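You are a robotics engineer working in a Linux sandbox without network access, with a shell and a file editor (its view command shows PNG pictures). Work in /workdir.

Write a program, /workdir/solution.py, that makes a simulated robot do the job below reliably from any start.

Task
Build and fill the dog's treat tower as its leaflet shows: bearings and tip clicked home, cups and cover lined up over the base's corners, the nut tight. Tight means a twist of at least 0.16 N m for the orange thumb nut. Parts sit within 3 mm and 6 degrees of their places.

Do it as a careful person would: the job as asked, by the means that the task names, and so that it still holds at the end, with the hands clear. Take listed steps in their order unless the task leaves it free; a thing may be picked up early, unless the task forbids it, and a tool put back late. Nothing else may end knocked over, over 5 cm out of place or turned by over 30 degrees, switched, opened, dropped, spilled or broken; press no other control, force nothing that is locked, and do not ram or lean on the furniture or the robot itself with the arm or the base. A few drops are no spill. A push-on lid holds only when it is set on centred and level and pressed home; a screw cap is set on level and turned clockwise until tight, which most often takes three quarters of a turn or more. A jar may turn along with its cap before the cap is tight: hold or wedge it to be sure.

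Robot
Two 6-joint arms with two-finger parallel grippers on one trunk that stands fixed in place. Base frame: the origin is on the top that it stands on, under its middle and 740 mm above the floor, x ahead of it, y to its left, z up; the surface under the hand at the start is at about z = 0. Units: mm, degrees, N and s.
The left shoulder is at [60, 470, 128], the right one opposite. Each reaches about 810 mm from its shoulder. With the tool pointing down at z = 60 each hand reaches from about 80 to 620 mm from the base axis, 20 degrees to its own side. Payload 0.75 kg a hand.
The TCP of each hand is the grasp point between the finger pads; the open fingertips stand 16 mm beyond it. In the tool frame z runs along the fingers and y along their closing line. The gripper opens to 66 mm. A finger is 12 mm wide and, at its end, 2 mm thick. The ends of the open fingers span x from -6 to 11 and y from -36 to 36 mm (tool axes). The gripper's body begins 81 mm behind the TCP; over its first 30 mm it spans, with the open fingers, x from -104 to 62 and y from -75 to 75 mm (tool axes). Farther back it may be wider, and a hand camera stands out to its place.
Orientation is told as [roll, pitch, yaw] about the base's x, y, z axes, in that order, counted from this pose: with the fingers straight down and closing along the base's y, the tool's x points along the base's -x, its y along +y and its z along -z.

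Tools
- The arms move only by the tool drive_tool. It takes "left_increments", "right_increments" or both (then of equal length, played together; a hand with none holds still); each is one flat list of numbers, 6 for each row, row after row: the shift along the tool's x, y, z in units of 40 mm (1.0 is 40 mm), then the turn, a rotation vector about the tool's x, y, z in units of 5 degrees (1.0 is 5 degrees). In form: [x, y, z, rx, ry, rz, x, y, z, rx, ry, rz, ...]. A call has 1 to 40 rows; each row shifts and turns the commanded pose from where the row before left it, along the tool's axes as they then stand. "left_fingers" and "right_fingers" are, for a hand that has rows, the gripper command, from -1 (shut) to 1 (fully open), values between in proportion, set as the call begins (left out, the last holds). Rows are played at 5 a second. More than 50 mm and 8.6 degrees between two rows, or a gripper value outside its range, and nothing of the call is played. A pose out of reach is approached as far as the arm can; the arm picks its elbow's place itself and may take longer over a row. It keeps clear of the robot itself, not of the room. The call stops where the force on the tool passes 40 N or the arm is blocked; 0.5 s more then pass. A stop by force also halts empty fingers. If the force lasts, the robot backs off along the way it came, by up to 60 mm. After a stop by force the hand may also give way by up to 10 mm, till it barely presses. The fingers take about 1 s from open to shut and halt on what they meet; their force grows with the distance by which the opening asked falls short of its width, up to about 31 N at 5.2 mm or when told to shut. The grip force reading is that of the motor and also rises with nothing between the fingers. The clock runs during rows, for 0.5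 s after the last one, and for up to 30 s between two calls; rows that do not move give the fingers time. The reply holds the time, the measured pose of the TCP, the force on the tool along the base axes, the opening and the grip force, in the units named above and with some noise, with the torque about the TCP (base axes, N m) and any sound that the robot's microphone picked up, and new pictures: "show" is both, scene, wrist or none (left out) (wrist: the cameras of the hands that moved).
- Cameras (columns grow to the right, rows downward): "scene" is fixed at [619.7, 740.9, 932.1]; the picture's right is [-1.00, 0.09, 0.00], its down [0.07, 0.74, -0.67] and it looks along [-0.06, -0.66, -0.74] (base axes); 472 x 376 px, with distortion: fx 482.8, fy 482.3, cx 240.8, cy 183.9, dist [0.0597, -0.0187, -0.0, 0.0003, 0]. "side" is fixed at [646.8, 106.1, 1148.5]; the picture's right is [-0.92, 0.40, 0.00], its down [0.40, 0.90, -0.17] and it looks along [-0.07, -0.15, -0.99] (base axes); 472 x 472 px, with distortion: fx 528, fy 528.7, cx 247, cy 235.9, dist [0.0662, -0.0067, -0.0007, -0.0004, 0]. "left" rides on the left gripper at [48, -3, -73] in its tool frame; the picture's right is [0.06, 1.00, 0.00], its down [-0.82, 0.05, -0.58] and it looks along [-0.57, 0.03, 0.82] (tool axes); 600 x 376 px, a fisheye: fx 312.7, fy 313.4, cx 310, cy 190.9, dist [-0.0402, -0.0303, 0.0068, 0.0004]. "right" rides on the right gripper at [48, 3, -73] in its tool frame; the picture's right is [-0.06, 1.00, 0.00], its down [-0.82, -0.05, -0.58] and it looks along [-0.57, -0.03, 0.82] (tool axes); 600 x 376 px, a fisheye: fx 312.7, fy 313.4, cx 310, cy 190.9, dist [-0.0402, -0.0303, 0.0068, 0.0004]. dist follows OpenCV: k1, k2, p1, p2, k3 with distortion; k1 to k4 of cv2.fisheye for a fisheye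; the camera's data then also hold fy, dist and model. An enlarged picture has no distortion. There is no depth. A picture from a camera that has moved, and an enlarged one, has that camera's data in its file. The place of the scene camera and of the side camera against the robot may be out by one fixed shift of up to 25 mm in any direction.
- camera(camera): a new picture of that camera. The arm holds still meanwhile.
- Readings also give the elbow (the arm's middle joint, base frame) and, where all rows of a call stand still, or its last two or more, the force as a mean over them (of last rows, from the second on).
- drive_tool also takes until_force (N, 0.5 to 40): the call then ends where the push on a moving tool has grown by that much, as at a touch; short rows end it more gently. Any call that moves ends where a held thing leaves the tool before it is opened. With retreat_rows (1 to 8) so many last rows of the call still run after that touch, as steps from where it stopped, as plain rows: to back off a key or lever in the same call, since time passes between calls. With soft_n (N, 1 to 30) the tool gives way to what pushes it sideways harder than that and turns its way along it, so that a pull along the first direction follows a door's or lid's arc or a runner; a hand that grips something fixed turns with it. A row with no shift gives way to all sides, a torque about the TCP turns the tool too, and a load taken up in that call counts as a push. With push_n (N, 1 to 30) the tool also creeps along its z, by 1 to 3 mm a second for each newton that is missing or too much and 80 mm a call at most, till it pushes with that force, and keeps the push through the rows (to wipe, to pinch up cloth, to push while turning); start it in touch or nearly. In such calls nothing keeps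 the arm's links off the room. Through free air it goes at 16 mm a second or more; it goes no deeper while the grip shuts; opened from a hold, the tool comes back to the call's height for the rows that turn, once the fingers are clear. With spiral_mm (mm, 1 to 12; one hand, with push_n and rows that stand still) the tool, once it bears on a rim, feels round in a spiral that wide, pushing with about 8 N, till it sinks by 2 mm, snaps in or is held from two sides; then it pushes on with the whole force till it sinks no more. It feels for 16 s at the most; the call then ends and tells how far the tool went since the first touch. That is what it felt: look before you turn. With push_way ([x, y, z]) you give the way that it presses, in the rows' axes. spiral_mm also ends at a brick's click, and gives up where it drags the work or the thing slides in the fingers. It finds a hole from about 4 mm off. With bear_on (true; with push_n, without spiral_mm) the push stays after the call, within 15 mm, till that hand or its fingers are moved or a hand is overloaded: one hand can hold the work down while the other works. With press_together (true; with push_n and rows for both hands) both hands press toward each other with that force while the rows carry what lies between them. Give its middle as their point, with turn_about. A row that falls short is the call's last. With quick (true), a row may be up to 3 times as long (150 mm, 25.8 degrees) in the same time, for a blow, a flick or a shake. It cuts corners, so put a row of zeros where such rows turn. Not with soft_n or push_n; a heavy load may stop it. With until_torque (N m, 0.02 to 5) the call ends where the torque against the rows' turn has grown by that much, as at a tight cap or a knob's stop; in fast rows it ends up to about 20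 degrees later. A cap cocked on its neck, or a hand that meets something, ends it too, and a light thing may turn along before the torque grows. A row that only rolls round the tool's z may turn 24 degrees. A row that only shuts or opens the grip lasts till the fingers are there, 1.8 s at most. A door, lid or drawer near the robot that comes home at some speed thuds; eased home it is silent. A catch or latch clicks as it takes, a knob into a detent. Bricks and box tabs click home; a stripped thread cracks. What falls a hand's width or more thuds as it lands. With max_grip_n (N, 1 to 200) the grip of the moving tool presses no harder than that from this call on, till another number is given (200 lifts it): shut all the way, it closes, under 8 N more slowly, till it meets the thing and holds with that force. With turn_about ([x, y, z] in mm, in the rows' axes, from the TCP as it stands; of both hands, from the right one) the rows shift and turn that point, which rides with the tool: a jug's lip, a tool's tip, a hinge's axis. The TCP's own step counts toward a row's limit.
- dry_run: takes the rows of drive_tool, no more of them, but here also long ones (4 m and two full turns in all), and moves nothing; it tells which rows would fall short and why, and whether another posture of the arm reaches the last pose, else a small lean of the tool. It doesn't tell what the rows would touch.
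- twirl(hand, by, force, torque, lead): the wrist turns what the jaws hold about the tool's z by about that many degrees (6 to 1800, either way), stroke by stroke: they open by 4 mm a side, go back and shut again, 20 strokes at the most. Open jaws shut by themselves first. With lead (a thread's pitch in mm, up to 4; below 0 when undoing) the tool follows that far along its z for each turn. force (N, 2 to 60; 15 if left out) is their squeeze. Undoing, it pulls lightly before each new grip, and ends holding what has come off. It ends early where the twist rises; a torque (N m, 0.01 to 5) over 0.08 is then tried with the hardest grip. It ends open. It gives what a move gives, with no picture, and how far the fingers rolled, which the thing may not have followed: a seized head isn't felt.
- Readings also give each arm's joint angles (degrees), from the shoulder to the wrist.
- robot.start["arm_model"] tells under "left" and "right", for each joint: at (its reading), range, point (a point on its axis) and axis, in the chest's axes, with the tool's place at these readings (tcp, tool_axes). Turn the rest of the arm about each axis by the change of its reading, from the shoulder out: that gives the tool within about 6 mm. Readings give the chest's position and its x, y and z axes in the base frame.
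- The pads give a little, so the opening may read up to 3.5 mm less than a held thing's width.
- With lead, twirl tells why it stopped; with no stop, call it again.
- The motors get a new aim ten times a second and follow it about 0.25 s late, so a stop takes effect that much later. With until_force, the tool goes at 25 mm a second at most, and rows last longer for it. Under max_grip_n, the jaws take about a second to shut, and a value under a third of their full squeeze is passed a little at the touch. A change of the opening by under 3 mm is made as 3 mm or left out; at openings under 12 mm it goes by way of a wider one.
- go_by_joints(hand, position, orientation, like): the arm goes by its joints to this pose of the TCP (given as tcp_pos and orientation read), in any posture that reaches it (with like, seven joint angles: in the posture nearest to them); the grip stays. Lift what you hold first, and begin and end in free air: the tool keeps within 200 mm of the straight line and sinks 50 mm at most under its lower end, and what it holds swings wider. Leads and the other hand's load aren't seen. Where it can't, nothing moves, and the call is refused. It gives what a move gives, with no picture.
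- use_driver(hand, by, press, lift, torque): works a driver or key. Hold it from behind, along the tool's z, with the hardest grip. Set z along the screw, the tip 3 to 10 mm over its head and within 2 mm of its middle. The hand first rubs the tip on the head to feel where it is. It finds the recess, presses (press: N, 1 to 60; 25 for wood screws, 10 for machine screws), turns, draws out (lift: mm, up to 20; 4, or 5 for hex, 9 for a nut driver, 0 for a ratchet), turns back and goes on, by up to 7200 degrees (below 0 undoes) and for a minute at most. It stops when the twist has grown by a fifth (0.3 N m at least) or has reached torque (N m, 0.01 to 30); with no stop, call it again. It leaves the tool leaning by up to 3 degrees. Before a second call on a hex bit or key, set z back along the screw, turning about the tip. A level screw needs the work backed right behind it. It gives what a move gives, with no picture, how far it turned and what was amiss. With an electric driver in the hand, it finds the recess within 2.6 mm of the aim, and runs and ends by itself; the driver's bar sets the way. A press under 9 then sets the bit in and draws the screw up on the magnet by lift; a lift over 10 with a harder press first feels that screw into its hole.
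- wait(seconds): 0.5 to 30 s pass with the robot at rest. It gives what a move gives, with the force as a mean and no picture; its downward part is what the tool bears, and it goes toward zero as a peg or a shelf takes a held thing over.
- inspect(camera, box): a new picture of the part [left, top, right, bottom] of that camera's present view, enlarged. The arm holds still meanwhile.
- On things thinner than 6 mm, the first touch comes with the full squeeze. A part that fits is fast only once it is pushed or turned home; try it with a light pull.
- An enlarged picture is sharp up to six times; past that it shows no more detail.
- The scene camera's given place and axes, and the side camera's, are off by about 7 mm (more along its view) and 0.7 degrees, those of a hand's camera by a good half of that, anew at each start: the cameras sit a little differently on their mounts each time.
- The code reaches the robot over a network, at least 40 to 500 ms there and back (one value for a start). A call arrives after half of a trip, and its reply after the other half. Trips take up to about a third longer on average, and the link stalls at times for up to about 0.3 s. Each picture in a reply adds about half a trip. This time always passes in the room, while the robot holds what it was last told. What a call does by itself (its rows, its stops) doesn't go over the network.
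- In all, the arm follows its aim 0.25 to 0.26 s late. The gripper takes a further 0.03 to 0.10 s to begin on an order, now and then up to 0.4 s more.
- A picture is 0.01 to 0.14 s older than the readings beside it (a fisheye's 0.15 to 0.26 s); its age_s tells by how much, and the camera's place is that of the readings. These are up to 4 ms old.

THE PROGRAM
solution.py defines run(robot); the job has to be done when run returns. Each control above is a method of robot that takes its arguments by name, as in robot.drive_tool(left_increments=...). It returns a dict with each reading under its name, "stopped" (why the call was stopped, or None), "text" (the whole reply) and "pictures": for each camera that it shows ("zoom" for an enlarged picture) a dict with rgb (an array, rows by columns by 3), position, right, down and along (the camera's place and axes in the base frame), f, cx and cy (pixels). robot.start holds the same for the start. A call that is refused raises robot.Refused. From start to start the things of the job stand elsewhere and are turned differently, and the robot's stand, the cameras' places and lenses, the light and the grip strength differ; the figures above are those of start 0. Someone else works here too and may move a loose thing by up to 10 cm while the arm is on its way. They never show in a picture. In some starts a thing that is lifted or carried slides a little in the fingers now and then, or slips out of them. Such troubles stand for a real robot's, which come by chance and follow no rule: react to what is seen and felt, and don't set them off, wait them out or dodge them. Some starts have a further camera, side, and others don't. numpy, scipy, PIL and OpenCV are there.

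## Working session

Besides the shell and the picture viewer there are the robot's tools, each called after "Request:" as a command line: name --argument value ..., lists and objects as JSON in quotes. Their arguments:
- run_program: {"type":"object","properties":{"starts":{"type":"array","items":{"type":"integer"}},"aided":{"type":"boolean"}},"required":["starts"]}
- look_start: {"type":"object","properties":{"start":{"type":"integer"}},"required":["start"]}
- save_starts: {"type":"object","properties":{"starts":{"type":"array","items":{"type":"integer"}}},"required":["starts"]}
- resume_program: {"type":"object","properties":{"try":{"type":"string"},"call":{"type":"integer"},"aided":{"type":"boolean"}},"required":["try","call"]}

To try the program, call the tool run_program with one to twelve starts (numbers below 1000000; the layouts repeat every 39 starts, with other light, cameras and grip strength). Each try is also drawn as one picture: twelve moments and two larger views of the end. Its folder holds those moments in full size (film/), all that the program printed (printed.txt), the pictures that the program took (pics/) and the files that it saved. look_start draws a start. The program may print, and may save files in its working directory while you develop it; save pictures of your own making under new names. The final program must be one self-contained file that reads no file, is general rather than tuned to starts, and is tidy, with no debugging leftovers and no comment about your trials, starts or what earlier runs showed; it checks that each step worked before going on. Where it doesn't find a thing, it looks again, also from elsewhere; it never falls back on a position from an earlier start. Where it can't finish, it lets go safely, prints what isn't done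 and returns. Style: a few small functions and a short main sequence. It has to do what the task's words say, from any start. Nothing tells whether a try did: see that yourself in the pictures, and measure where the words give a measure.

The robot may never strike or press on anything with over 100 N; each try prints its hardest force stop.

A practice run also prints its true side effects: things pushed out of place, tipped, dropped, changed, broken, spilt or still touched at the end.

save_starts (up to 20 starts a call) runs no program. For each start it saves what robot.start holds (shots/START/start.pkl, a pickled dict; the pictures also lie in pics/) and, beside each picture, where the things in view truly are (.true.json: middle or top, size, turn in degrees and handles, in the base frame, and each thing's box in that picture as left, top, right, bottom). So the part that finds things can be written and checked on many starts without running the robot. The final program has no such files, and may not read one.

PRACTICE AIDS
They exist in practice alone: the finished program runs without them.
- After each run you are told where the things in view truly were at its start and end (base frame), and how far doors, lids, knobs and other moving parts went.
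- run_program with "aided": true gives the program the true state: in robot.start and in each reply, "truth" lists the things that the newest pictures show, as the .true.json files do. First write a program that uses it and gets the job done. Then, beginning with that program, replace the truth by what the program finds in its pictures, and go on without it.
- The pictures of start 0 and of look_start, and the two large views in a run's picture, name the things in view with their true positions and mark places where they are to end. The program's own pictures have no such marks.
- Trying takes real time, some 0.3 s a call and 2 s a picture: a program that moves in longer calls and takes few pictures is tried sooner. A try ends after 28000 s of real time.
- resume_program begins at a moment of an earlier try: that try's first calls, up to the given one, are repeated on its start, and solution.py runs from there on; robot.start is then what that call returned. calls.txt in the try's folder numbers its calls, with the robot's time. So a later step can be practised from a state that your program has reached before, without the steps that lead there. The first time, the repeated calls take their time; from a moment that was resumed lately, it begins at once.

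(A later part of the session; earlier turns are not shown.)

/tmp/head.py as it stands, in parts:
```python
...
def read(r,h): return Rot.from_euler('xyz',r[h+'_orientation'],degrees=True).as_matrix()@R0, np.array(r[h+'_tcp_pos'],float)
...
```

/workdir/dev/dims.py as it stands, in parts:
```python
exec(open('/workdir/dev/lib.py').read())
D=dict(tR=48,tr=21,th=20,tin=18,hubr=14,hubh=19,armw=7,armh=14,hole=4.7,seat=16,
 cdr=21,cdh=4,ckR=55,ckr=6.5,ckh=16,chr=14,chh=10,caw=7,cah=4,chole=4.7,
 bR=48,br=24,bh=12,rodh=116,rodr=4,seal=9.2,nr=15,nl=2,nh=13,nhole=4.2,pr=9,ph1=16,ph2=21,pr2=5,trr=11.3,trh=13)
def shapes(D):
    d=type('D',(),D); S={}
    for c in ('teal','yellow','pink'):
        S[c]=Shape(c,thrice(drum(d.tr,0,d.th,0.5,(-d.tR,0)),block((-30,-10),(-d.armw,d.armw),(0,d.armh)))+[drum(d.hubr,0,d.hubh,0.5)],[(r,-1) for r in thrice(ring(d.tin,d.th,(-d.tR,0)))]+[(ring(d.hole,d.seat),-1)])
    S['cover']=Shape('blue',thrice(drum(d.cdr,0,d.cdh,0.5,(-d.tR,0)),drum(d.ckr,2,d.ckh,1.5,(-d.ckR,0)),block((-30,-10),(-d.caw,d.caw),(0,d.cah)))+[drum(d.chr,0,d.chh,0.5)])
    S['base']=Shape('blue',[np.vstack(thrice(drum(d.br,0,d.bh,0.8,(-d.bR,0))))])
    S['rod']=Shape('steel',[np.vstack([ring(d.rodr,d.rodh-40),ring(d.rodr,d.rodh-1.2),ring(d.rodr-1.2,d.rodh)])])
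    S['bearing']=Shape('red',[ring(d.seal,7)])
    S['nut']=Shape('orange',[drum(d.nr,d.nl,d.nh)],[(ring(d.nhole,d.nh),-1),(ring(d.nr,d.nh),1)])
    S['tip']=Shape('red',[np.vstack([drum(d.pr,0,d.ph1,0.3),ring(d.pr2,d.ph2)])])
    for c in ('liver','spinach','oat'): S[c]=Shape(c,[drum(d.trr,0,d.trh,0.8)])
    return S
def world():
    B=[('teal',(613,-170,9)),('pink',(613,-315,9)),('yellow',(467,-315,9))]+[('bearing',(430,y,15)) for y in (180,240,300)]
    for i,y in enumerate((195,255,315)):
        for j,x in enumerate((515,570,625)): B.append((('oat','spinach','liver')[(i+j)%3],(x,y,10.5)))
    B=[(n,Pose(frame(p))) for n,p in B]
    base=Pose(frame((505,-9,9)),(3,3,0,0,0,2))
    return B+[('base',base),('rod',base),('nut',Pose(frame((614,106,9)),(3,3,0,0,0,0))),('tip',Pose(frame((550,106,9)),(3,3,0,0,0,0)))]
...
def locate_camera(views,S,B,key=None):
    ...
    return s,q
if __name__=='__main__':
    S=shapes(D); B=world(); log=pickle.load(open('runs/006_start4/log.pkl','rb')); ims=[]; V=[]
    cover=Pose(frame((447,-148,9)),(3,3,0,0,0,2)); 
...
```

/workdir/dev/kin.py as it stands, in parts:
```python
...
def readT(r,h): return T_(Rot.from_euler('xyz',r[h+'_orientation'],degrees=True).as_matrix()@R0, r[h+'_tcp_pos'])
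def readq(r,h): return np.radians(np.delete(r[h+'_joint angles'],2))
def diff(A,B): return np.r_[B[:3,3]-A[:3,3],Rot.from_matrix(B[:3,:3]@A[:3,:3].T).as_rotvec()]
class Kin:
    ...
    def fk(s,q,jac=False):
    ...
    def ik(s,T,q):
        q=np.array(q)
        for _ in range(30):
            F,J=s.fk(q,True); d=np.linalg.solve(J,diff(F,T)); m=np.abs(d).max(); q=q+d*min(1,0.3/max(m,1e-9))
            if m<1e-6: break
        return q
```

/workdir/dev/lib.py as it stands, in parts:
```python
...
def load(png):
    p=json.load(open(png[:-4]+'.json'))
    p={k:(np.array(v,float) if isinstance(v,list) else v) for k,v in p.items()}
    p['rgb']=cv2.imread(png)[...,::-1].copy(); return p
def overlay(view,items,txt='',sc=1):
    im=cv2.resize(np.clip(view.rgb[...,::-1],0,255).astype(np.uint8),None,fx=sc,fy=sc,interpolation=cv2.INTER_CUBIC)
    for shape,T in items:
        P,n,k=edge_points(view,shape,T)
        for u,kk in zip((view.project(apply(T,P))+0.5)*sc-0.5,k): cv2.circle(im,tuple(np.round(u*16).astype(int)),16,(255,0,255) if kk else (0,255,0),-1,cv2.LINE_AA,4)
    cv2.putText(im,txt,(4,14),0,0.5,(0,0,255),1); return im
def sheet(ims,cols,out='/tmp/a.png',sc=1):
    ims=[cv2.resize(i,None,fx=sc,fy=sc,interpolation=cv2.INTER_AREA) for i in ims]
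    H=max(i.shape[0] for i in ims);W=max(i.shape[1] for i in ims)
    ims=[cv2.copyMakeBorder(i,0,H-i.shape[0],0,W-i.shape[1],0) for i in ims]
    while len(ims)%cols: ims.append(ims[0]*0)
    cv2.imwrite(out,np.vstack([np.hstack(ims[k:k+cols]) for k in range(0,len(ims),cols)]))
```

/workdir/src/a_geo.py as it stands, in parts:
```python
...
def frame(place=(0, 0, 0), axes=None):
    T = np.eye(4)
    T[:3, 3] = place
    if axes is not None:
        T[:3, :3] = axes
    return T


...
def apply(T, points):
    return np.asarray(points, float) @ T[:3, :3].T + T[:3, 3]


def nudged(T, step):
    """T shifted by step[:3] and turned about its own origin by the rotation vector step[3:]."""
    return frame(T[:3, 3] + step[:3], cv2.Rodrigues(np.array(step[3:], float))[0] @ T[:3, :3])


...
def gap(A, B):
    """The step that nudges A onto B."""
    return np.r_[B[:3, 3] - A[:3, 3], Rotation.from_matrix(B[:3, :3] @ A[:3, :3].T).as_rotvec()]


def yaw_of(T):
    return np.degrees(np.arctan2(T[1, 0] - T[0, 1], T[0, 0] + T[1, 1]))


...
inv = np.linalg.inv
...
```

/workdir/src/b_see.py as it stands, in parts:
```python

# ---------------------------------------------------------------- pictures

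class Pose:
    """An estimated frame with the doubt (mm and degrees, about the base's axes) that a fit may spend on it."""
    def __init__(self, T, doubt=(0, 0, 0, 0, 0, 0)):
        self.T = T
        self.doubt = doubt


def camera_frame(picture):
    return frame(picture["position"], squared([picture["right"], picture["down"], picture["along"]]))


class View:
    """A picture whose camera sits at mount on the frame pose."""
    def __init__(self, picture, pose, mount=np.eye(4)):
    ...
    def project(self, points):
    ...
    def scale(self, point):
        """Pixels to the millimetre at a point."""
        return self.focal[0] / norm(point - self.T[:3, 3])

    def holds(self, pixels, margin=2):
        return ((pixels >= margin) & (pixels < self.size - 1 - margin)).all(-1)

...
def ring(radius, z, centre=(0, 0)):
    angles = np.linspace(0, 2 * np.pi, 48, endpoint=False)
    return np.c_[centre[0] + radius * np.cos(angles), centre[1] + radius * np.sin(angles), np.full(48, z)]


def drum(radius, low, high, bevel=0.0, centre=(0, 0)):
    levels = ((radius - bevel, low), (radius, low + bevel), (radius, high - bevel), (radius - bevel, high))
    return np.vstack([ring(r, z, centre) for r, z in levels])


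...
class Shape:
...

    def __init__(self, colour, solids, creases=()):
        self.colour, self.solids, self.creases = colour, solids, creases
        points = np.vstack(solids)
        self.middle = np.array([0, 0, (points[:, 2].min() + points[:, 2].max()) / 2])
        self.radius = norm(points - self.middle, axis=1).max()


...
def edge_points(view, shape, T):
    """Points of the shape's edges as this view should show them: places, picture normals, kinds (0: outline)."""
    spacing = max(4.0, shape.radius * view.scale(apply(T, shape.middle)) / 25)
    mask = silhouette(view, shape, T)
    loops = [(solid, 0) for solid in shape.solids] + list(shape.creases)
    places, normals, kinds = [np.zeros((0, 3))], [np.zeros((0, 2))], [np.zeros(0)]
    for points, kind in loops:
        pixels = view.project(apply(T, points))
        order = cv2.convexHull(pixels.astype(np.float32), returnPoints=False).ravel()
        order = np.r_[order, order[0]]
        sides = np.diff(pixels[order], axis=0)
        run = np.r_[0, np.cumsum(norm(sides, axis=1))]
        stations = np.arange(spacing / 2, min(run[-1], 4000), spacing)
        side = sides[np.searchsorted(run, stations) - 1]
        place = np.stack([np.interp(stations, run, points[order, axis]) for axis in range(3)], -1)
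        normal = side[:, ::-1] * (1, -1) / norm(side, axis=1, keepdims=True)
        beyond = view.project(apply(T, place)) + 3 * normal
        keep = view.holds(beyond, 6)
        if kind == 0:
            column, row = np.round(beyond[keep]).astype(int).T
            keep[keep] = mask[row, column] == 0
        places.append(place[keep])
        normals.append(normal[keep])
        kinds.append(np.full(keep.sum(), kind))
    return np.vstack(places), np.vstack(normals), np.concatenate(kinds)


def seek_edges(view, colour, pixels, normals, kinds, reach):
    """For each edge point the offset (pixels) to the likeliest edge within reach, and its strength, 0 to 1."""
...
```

View /tmp/a.png

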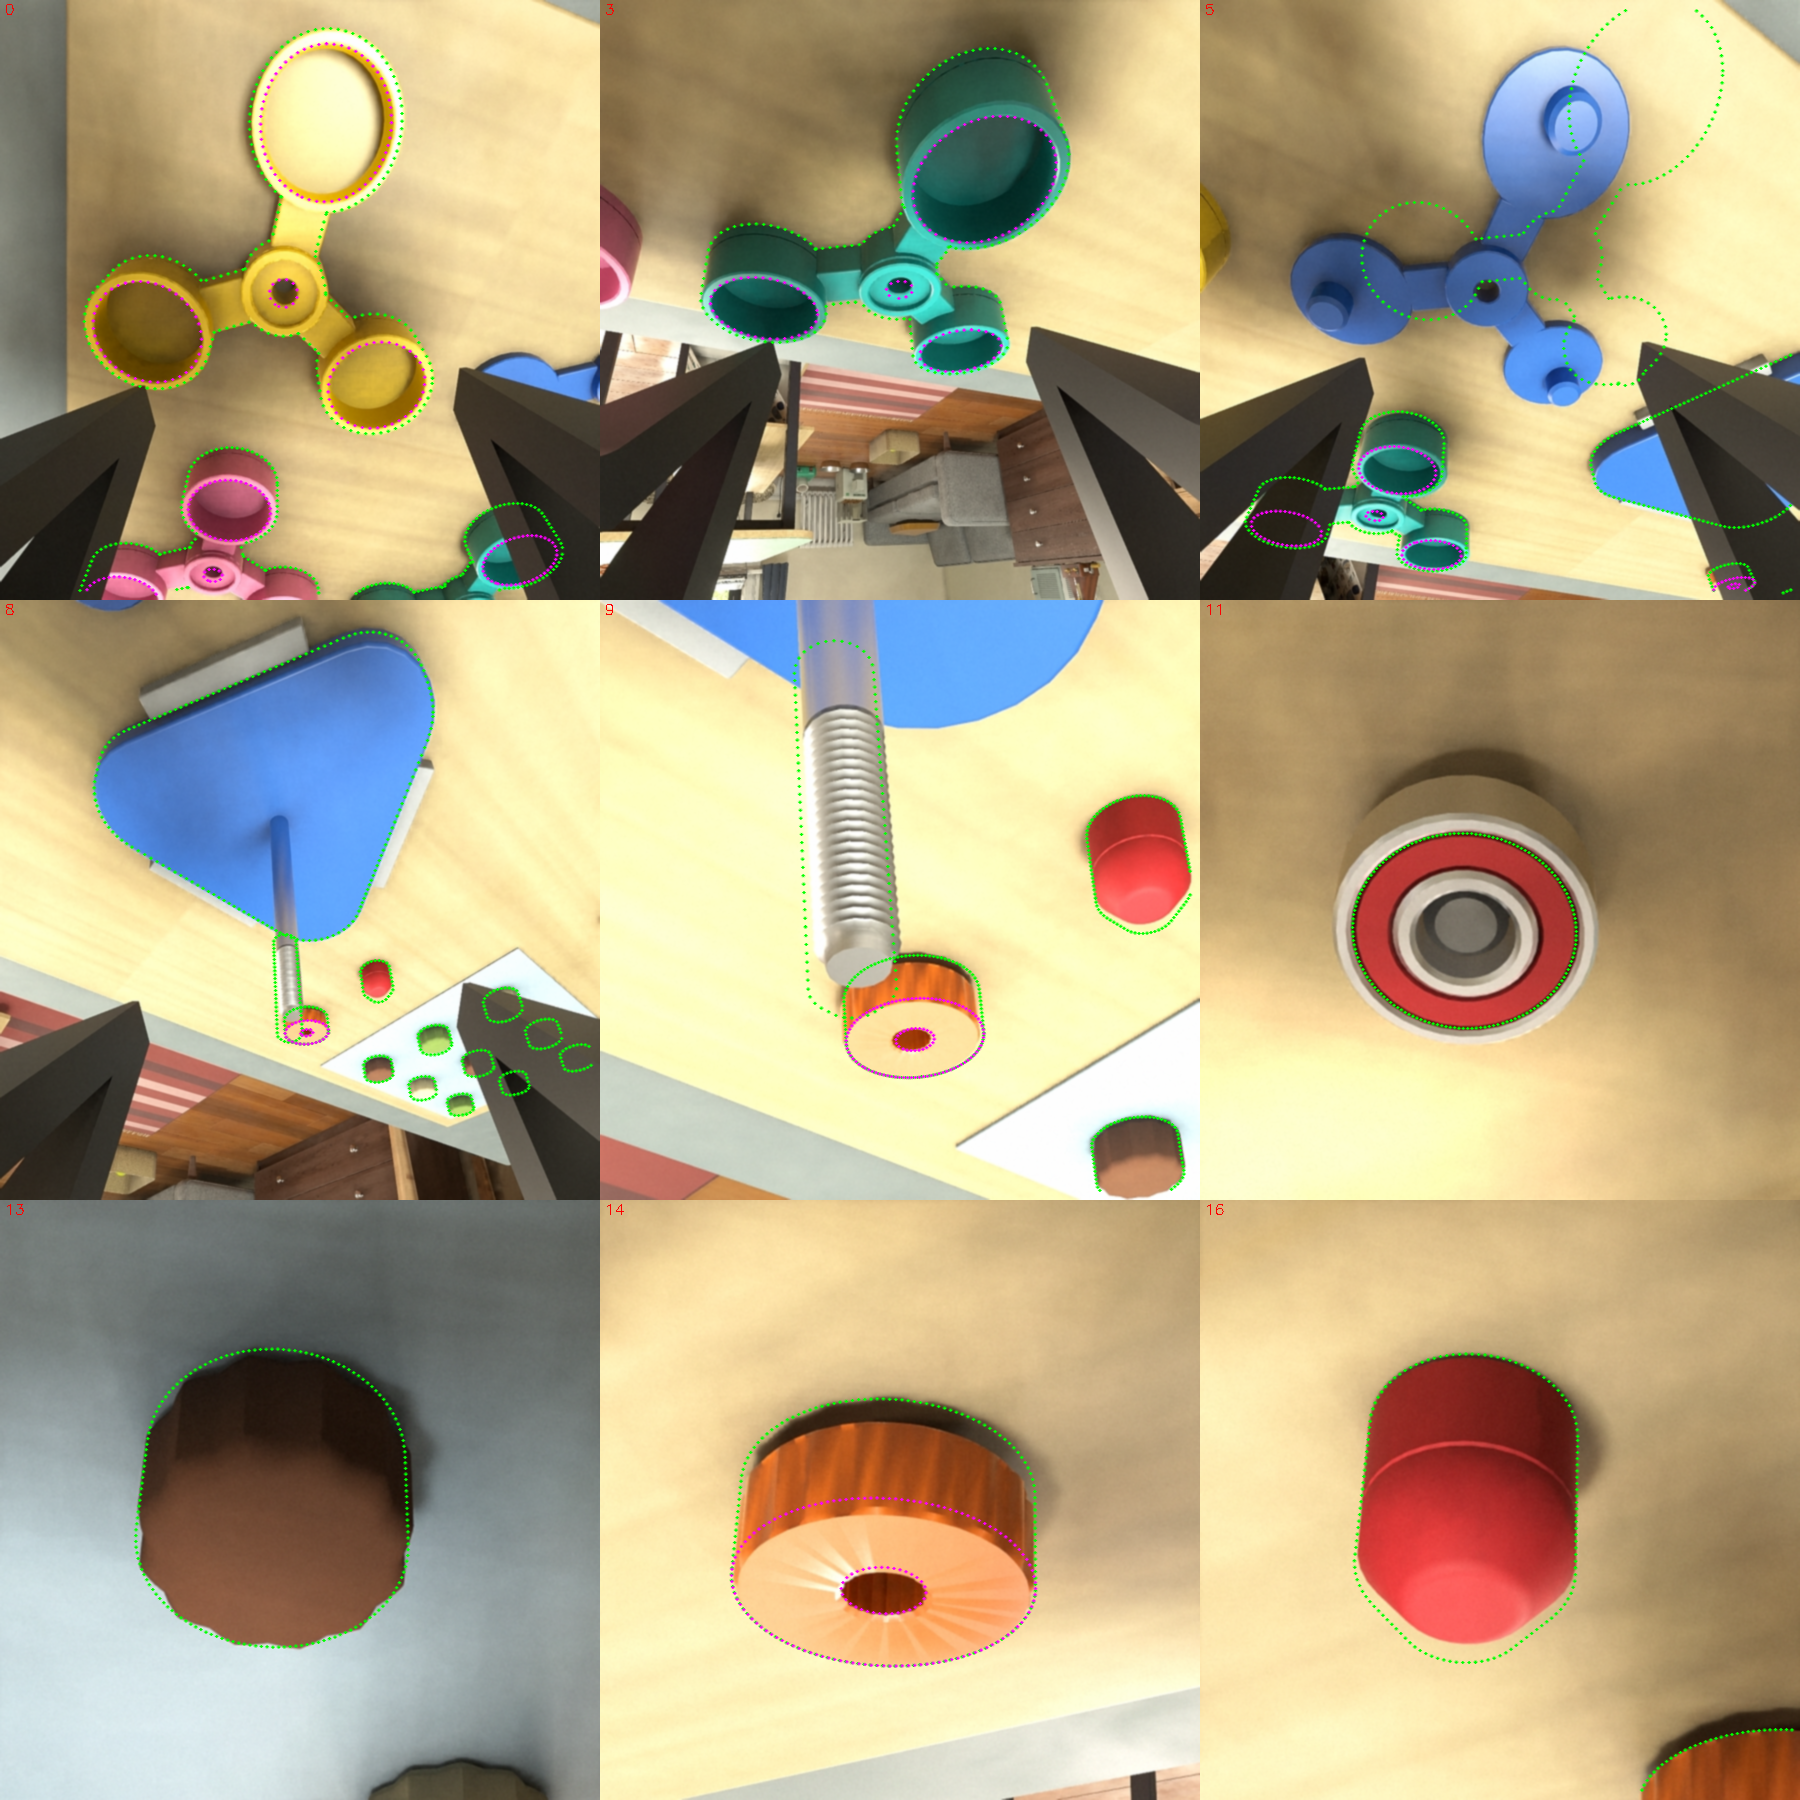

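```bash
cd /workdir; python3 - <<'E'
import re
s=open('src/b_see.py').read()
s=s.replace('''    def __init__(self, colour, solids, creases=()):
        self.colour, self.solids, self.creases = colour, solids, creases
''','''    def __init__(self, colour, solids, creases=(), hidden=None):
        self.colour, self.solids, self.creases, self.hidden = colour, solids, creases, hidden
''')
s=s.replace('''        keep = view.holds(beyond, 6)
''','''        keep = view.holds(beyond, 6)
        if shape.hidden:
            keep &= ~shape.hidden(place)
''')
open('src/b_see.py','w').write(s)
s=open('dev/dims.py').read()
s=s.replace("drum(d.br,0,d.bh,0.8,(-d.bR,0))))])","drum(d.br,0,d.bh,0.8,(-d.bR,0))))],hidden=lambda p:(p[:,2]<3)&(norm(p[:,:2],axis=1)<64))")
s=s.replace("ring(d.rodr-1.2,d.rodh)])])","ring(d.rodr2,d.rodh)])],hidden=lambda p:p[:,2]<d.rodh-39)").replace("d.rodh-1.2","d.rodh-d.rodc")
s=s.replace("[(ring(d.nhole,d.nh),-1),(ring(d.nr,d.nh),1)]","[(ring(d.nhole,d.nh),-1),(ring(d.nr2,d.nh),1)]").replace("[drum(d.nr,d.nl,d.nh)]","[np.vstack([ring(d.nr,d.nl),ring(d.nr,d.nh-1),ring(d.nr2,d.nh)])]")
s=s.replace("rodh=116,rodr=4","rodh=112,rodr=3.9,rodr2=2.8,rodc=2").replace("nl=2,nh=13","nr2=14.6,nl=3,nh=13").replace("ph1=16,ph2=21,pr2=5","ph1=15,ph2=20,pr2=4.5").replace("hole=4.7,seat=16","hole=4.5,seat=17")
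s=s[:s.index("if __name__")]
open('dev/dims.py','w').write(s)
E
cat > dev/dims2.py <<'E'
exec(open('/workdir/dev/dims.py').read())
S=shapes(D); B=world(); log=pickle.load(open('runs/006_start4/log.pkl','rb')); sights=[]; cams=[]; show=[]
cover=Pose(frame((467,-170,9)))
for i,e in enumerate(log):
    p=e['r']['pictures'][e['hand']]; pose=Pose(camera_frame(p),(15,15,15,4,4,4)); T0=pose.T
    pose.T=nudged(T0,np.r_[[-9,-2,4],np.radians([2,0,-.5])] if e['hand']=='right' else np.r_[[4,-2,-4],np.radians([0,1.2,1.4])])
    vs=[View(p,pose),View(e['zoom'],pose)]
    s,q=locate_camera(vs,S,B+[('cover',cover)]*(i<=7)); sights+=[x for x,qq in zip(s,q+[1]*9)]; cams.append((pose,T0,e)); show.append(vs[1])
for run,groups in (('003_start4',[[6,7,8]]),('004_start5',[range(1,7),range(7,13)])):
    for g in groups:
        ps=[load(f'runs/{run}/pics/{k:03d}_zoom.png') for k in g]; pose=Pose(camera_frame(ps[0]),(25,25,25,1,1,1))
        vs=[View(p,pose) for p in ps][::-1]; s,q=locate_camera(vs,S,B+[('cover',cover)]); sights+=s; show+=vs[-1:]; print(np.round(q,1))
name={id(v):k for k,v in S.items()}; sights=[(v,name[id(s)],p) for v,s,p in sights]
free=[k for k in D if k not in ('tR','trh','chole')]
poses=list({id(p):p for v,n,b in sights for p in (v.pose,b) if any(p.doubt)}.values()); idx={id(p):i for i,p in enumerate(poses)}
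def verts(s): return np.vstack(list(s.solids)+[c for c,_ in s.creases])
from scipy.spatial import cKDTree
for reach in (3,2,2,1.5,1.5,1,1,.7,.7,.5,.5):
    S=shapes(D); dV={k:{n:(verts(s)-verts(S[n]))/0.01 for n,s in shapes({**D,k:D[k]+0.01}).items()} for k in free}
    N=6*len(poses)+len(free); H=np.zeros((N,N)); g=np.zeros(N)
    for v,n,b in sights:
        P,nn,kk=edge_points(v,S[n],b.T)
        if len(P)<3: continue
        sc=v.scale(apply(b.T,S[n].middle)); span=max(2.5,reach*sc); u=v.project(apply(b.T,P)); off,st=seek_edges(v,S[n].colour,u,nn,kk,span)
        J=np.zeros((len(P),N)); f=lambda Q:((v.project(apply(b.T,Q))-u)*nn).sum(-1)
        for p in (v.pose,b):
            if id(p) in idx:
                T=p.T
                for k in np.flatnonzero(p.doubt):
                    h=1e-3*(1 if k<3 else 0.01); p.T=nudged(T,h*np.eye(6)[k]); J[:,6*idx[id(p)]+k]=f(P)/1e-3
                p.T=T
        near=cKDTree(verts(S[n])).query(P)[1]
        for j,k in enumerate(free):
            if dV[k][n].any(): J[:,6*len(poses)+j]=f(P+0.01*dV[k][n][near])/0.01
        w=st/(0.5+0.1*sc)**2/(1+(off/(span/3))**2)**2
        H+=J.T*w@J; g+=J.T*w@off
    x=np.linalg.solve(H+np.eye(N)*0.3,g)*1.3
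    for p in poses: p.T=nudged(p.T,x[6*idx[id(p)]:][:6]*[1,1,1,.01,.01,.01])
    for j,k in enumerate(free): D[k]+=x[6*len(poses)+j]
print({k:round(float(v),2) for k,v in D.items()})
for n,p in B[-3:]: print(n,p.T[:3,3],yaw_of(p.T))
for pose,T0,e in cams: g=gap(T0,pose.T); print(e['hand'],e['name'],g[:3],np.degrees(g[3:]),e['r'][e['hand']+'_joint angles'])
S=shapes(D)
sheet([overlay(show[i],[(S[n],p.T) for v,n,p in sights if v is show[i]],str(i)) for i in (4,6,8,9,14,15,16,19,22)],3)
pickle.dump([(e['hand'],pose.T,T0,{k:v for k,v in e['r'].items() if k!='pictures'}) for pose,T0,e in cams],open('/tmp/cams.pkl','wb'))
E
time python3 dev/dims2.py
```

```text
[1.  1.  1.  0.9 0.7 0.7 0.8 0.7 0.8 0.7 0.8 0.6 0.6 0.8 0.9 0.9 0.7 0.9 0.4 0.5 0.4 0.8]
[0.  0.5 0.8 0.9 0.8 0.8 0.8 0.8 0.7 0.6 0.7 0.7 0.5 0.5 0.5 0.7 0.8 0.8 0.7 0.8 0.5 0.5 0.7 0.5 0.5 0.8 0.9 0.8 0.8 0.8 0.8 0.7 0.5 0.6 0.4 0.6 0.7 0.6 0.6 0.6 0.5]
[0.7 0.9 0.9 0.9 0.8 0.8 0.8 0.8 0.7 0.8 0.9 0.9 0.8 0.9 0.8 1.  0.8 0.6 0.4 0.5 0.3 0. ]
{'tR': 48.0, 'tr': 20.94, 'th': 19.98, 'tin': 17.81, 'hubr': 14.19, 'hubh': 17.58, 'armw': 8.06, 'armh': 11.74, 'hole': 4.0, 'seat': 13.82, 'cdr': 20.88, 'cdh': 5.2, 'ckR': 55.09, 'ckr': 6.78, 'ckh': 16.29, 'chr': 14.16, 'chh': 10.51, 'caw': 8.18, 'cah': 4.57, 'chole': 4.7, 'bR': 47.65, 'br': 25.84, 'bh': 11.9, 'rodh': 111.9, 'rodr': 3.51, 'rodr2': 3.31, 'rodc': 2.54, 'seal': 9.43, 'nr': 14.88, 'nr2': 14.57, 'nl': 3.3, 'nh': 13.08, 'nhole': 3.7, 'pr': 8.93, 'ph1': 14.44, 'ph2': 18.69, 'pr2': 5.31, 'trr': 11.1, 'trh': 13.0}
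rod [504.88  -9.74   9.  ] 0.03238613106030347
nut [614.79 105.14   9.  ] 0.0
tip [549.9  105.17   9.  ] 0.0
right yellow [-7.31 -1.61  4.98] [ 2.17 -0.25 -0.65] [20.7, 17.5, 0.0, 88.5, 0.3, 73.6, 1.0]
right yellow [-10.78   3.35   2.7 ] [ 2.61  0.52 -0.19] [35.5, 6.5, 0.0, 116.1, -35.5, 44.8, 78.9]
right pink [-8.59 -4.25  3.53] [ 1.85 -0.58 -0.63] [14.4, 22.4, 0.0, 86.7, 4.1, 46.0, -7.7]
right teal [-7.78 -5.14  3.27] [ 1.96 -0.15 -0.54] [28.0, 33.5, 0.0, 75.4, 1.7, 40.9, -2.6]
right teal [-10.23  -0.66   2.58] [2.3  0.2  0.09] [35.0, 38.9, 0.0, 66.4, -21.3, 51.4, 45.1]
right cover [-7.7  -3.05  4.6 ] [ 2.24  0.27 -0.48] [36.9, 23.7, 0.0, 84.5, -1.1, 61.7, 7.5]
right cover [-3.85 -8.62  2.84] [ 0.88 -0.32 -1.61] [27.4, 13.9, 0.0, 111.3, 39.3, 29.7, -62.9]
right cover [ 10.82 -20.4    5.35] [ 0.88  0.67 -2.48] [38.2, 15.3, 0.0, 104.3, -5.6, 35.5, 12.3]
right base [-6.66 -4.97  3.89] [ 2.04  0.73 -0.04] [46.2, 30.0, 0.0, 61.6, -0.4, 63.6, 1.5]
right rod [-6.31 -5.29  3.36] [1.98 0.67 0.03] [46.2, 34.0, 0.0, 57.9, -0.5, 58.1, 1.5]
right base [-4.51 -7.88  2.38] [ 1.37 -0.44 -1.25] [35.2, 22.0, 0.0, 83.9, 32.0, 44.3, -52.2]
left bearing [ 3.2  -0.19 -4.04] [0.38 0.66 1.69] [32.3, 13.2, 0.0, 104.5, -1.5, 52.4, 2.6]
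left bearing [ 5.1  -1.98 -3.47] [-0.51  1.17  1.14] [32.7, 1.9, 0.0, 129.9, -9.2, 13.4, 10.5]
left treat [ 4.11 -1.47 -4.03] [0.3  1.03 1.61] [22.6, 27.0, 0.0, 84.8, 0.1, 48.3, -2.7]
left nut [ 4.12 -2.62 -4.85] [-0.5   0.86  1.32] [33.1, 38.7, 0.0, 71.0, 0.4, 35.8, -2.7]
left nut [ 1.84 -3.22 -8.56] [-3.01 -1.28 -0.06] [25.6, 37.2, 0.0, 79.0, 42.2, 30.1, -60.7]
left tip [ 3.93 -1.89 -4.8 ] [-0.26  0.65  1.44] [37.2, 32.3, 0.0, 78.3, -2.5, 41.9, 3.2]
left tip [ 3.64 -6.22 -3.42] [-0.34  1.42  0.23] [29.3, 27.8, 0.0, 95.5, 50.5, 22.8, -67.9]
left base [ 4.05 -0.7  -3.63] [-0.05  0.65  1.74] [48.0, 33.6, 0.0, 56.8, -2.5, 65.5, 3.1]
left rod [ 4.99 -1.77 -3.66] [-0.25  0.84  1.44] [47.9, 33.7, 0.0, 63.0, -2.9, 50.0, 3.3]
left base [ 2.64 -4.73 -3.59] [-0.16  1.66  0.55] [35.7, 21.7, 0.0, 88.5, 39.3, 37.7, -59.6]
real	0m23.476s
user	0m33.235s
sys	0m1.114s
```

View /tmp/a.png

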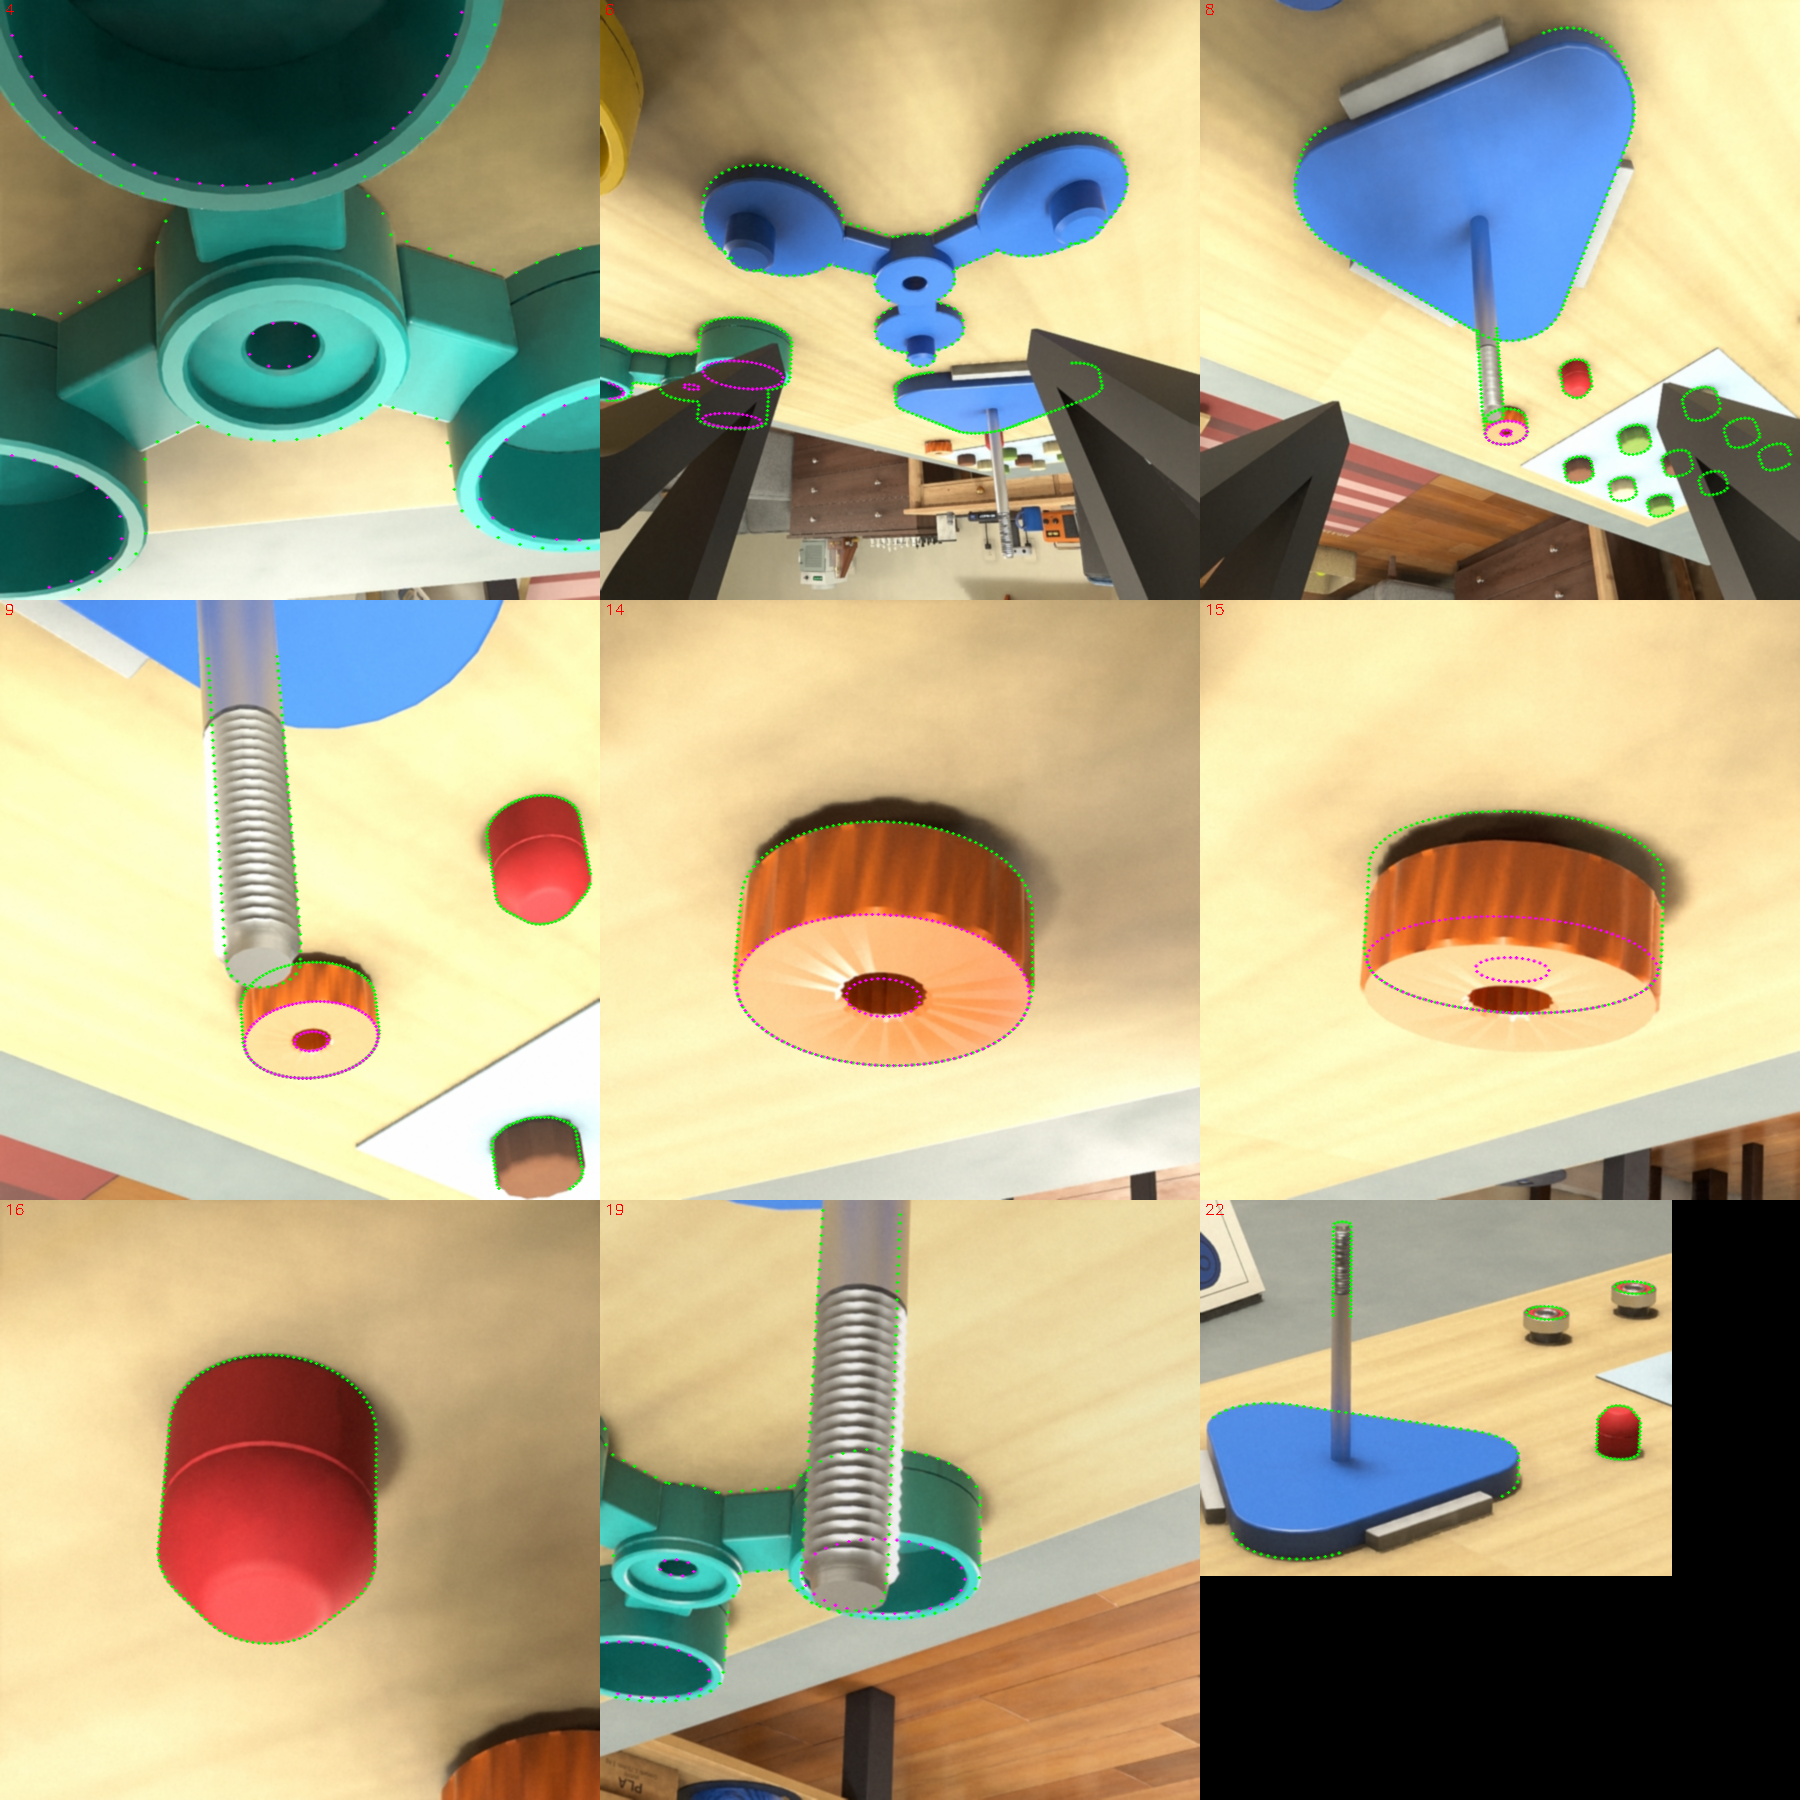

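```bash
cd /workdir
cat > /tmp/t.py <<'E'
exec(open('/workdir/dev/lib.py').read())
sys.path.insert(0,'dev'); from kin import Kin,readT,readq
from scipy.optimize import least_squares
am=pickle.load(open('shots/4/start.pkl','rb'))['arm_model']; C=pickle.load(open('/tmp/cams.pkl','rb'))
for h in ('right','left'):
    K=Kin(am[h]); D=[(Tc,inv(readT(r,h))@T0,K.ik(readT(r,h),readq(r,h))) for i,(hh,Tc,T0,r) in enumerate(C) if hh==h and i not in (7,15)]
    X=D[0][1]
    def f(x,mode):
        out=[]
        for Tc,_,q in D:
            F,J=K.fk(q,True); dq=np.radians(x[:6])
            if mode:
                m=np.cross(K.A,K.P[5]-K.P)[:,2]*-1; dq=dq+np.radians(x[12:18])*m/500
            T=K.fk(q+dq)@X@nudged(np.eye(4),np.r_[x[6:9],np.radians(x[9:12])]); g=gap(T,Tc); out+=list(g[:3]/0.4)+list(np.degrees(g[3:])/0.15)
        return np.r_[out,x[:6]/1.5,x[6:9]/3,x[9:12]/0.4,x[12:]/1]
    for mode in (0,1):
        r=least_squares(f,np.zeros(18),args=(mode,)); print(h,mode,r.x); print((r.fun[:6*len(D)].reshape(-1,6)*[.4,.4,.4,.15,.15,.15]).T)
E
python3 /tmp/t.py
```

```text
right 0 [-0.3  -0.71  0.91  1.7  -1.55 -0.24 -0.97 -2.4  -8.42  0.31  0.21  0.14  0.    0.    0.    0.    0.    0.  ]
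[[ 0.22  0.47  0.25  0.03 -0.82  0.02  0.59 -0.28 -0.49 -1.9 ]
 [-0.09  0.48 -1.67 -1.14 -0.88  0.32  0.52  0.53  0.28  0.52]
 [-0.2   0.95 -0.04 -0.55 -0.75 -0.57  0.53  0.24 -0.02  0.24]
 [ 0.01  0.24 -0.05  0.04  0.08  0.14 -0.04  0.03 -0.06 -0.12]
 [ 0.08  0.01  0.01 -0.04 -0.13 -0.01 -0.02  0.11  0.09 -0.51]
 [-0.1  -0.08 -0.05  0.05 -0.03  0.02  0.09 -0.01  0.02 -0.07]]
right 1 [-0.29 -0.96  0.23  1.74 -1.62 -0.26 -1.08 -2.49 -7.77  0.33  0.18  0.13  0.    0.1   1.3   0.7   0.29  0.  ]
[[ 0.2   0.28  0.37  0.13 -0.79 -0.02  0.42 -0.19 -0.41 -1.59]
 [-0.1   0.67 -1.68 -1.1  -0.65  0.33  0.24  0.61  0.36  0.46]
 [-0.35  0.49  0.03 -0.43 -0.68 -0.69  0.1   0.54  0.37  0.42]
 [-0.04  0.09 -0.04  0.06  0.05  0.09 -0.03  0.07  0.   -0.05]
 [ 0.22  0.07  0.02 -0.06 -0.19  0.05  0.11  0.08  0.03 -0.49]
 [-0.12 -0.07 -0.05  0.06 -0.03  0.01  0.12 -0.02  0.02 -0.05]]
left 0 [ 0.06  0.37 -0.7  -0.73  0.9   1.96  1.65 -2.27  5.19  0.12 -0.17 -0.32  0.    0.    0.    0.    0.    0.  ]
[[-0.39 -0.67  0.39 -0.25 -0.24 -0.    0.75  0.92  0.16]
 [ 0.18  0.23 -0.83 -0.52 -0.3  -1.04  0.79  0.39  0.49]
 [ 0.31  0.04  0.38 -0.77 -0.57 -0.2   0.82  0.33 -0.28]
 [ 0.07 -0.11  0.34 -0.18 -0.1   0.27 -0.09 -0.18 -0.21]
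 [ 0.13  0.28  0.27 -0.17 -0.13 -0.15 -0.05 -0.06  0.04]
 [ 0.03  0.04  0.05  0.05 -0.07 -0.02 -0.07 -0.06  0.03]]
left 1 [ 0.04  0.36 -0.09 -0.76  1.    1.96  1.42 -2.32  4.69  0.1  -0.19 -0.33 -0.    0.13 -1.19 -0.17 -0.34  0.  ]
[[-0.15 -0.4   0.42 -0.37 -0.3   0.01  0.71  0.79 -0.12]
 [ 0.13  0.18 -0.82 -0.45 -0.21 -1.13  0.89  0.57  0.44]
 [ 0.27  0.08  0.42 -0.69 -0.52  0.04  0.71  0.14 -0.45]
 [ 0.02 -0.15  0.32 -0.17 -0.11  0.3  -0.08 -0.14 -0.16]
 [ 0.06  0.25  0.24 -0.14 -0.12 -0.18 -0.02 -0.01  0.05]
 [ 0.02  0.04  0.04  0.04 -0.07  0.03 -0.09 -0.07  0.06]]
```

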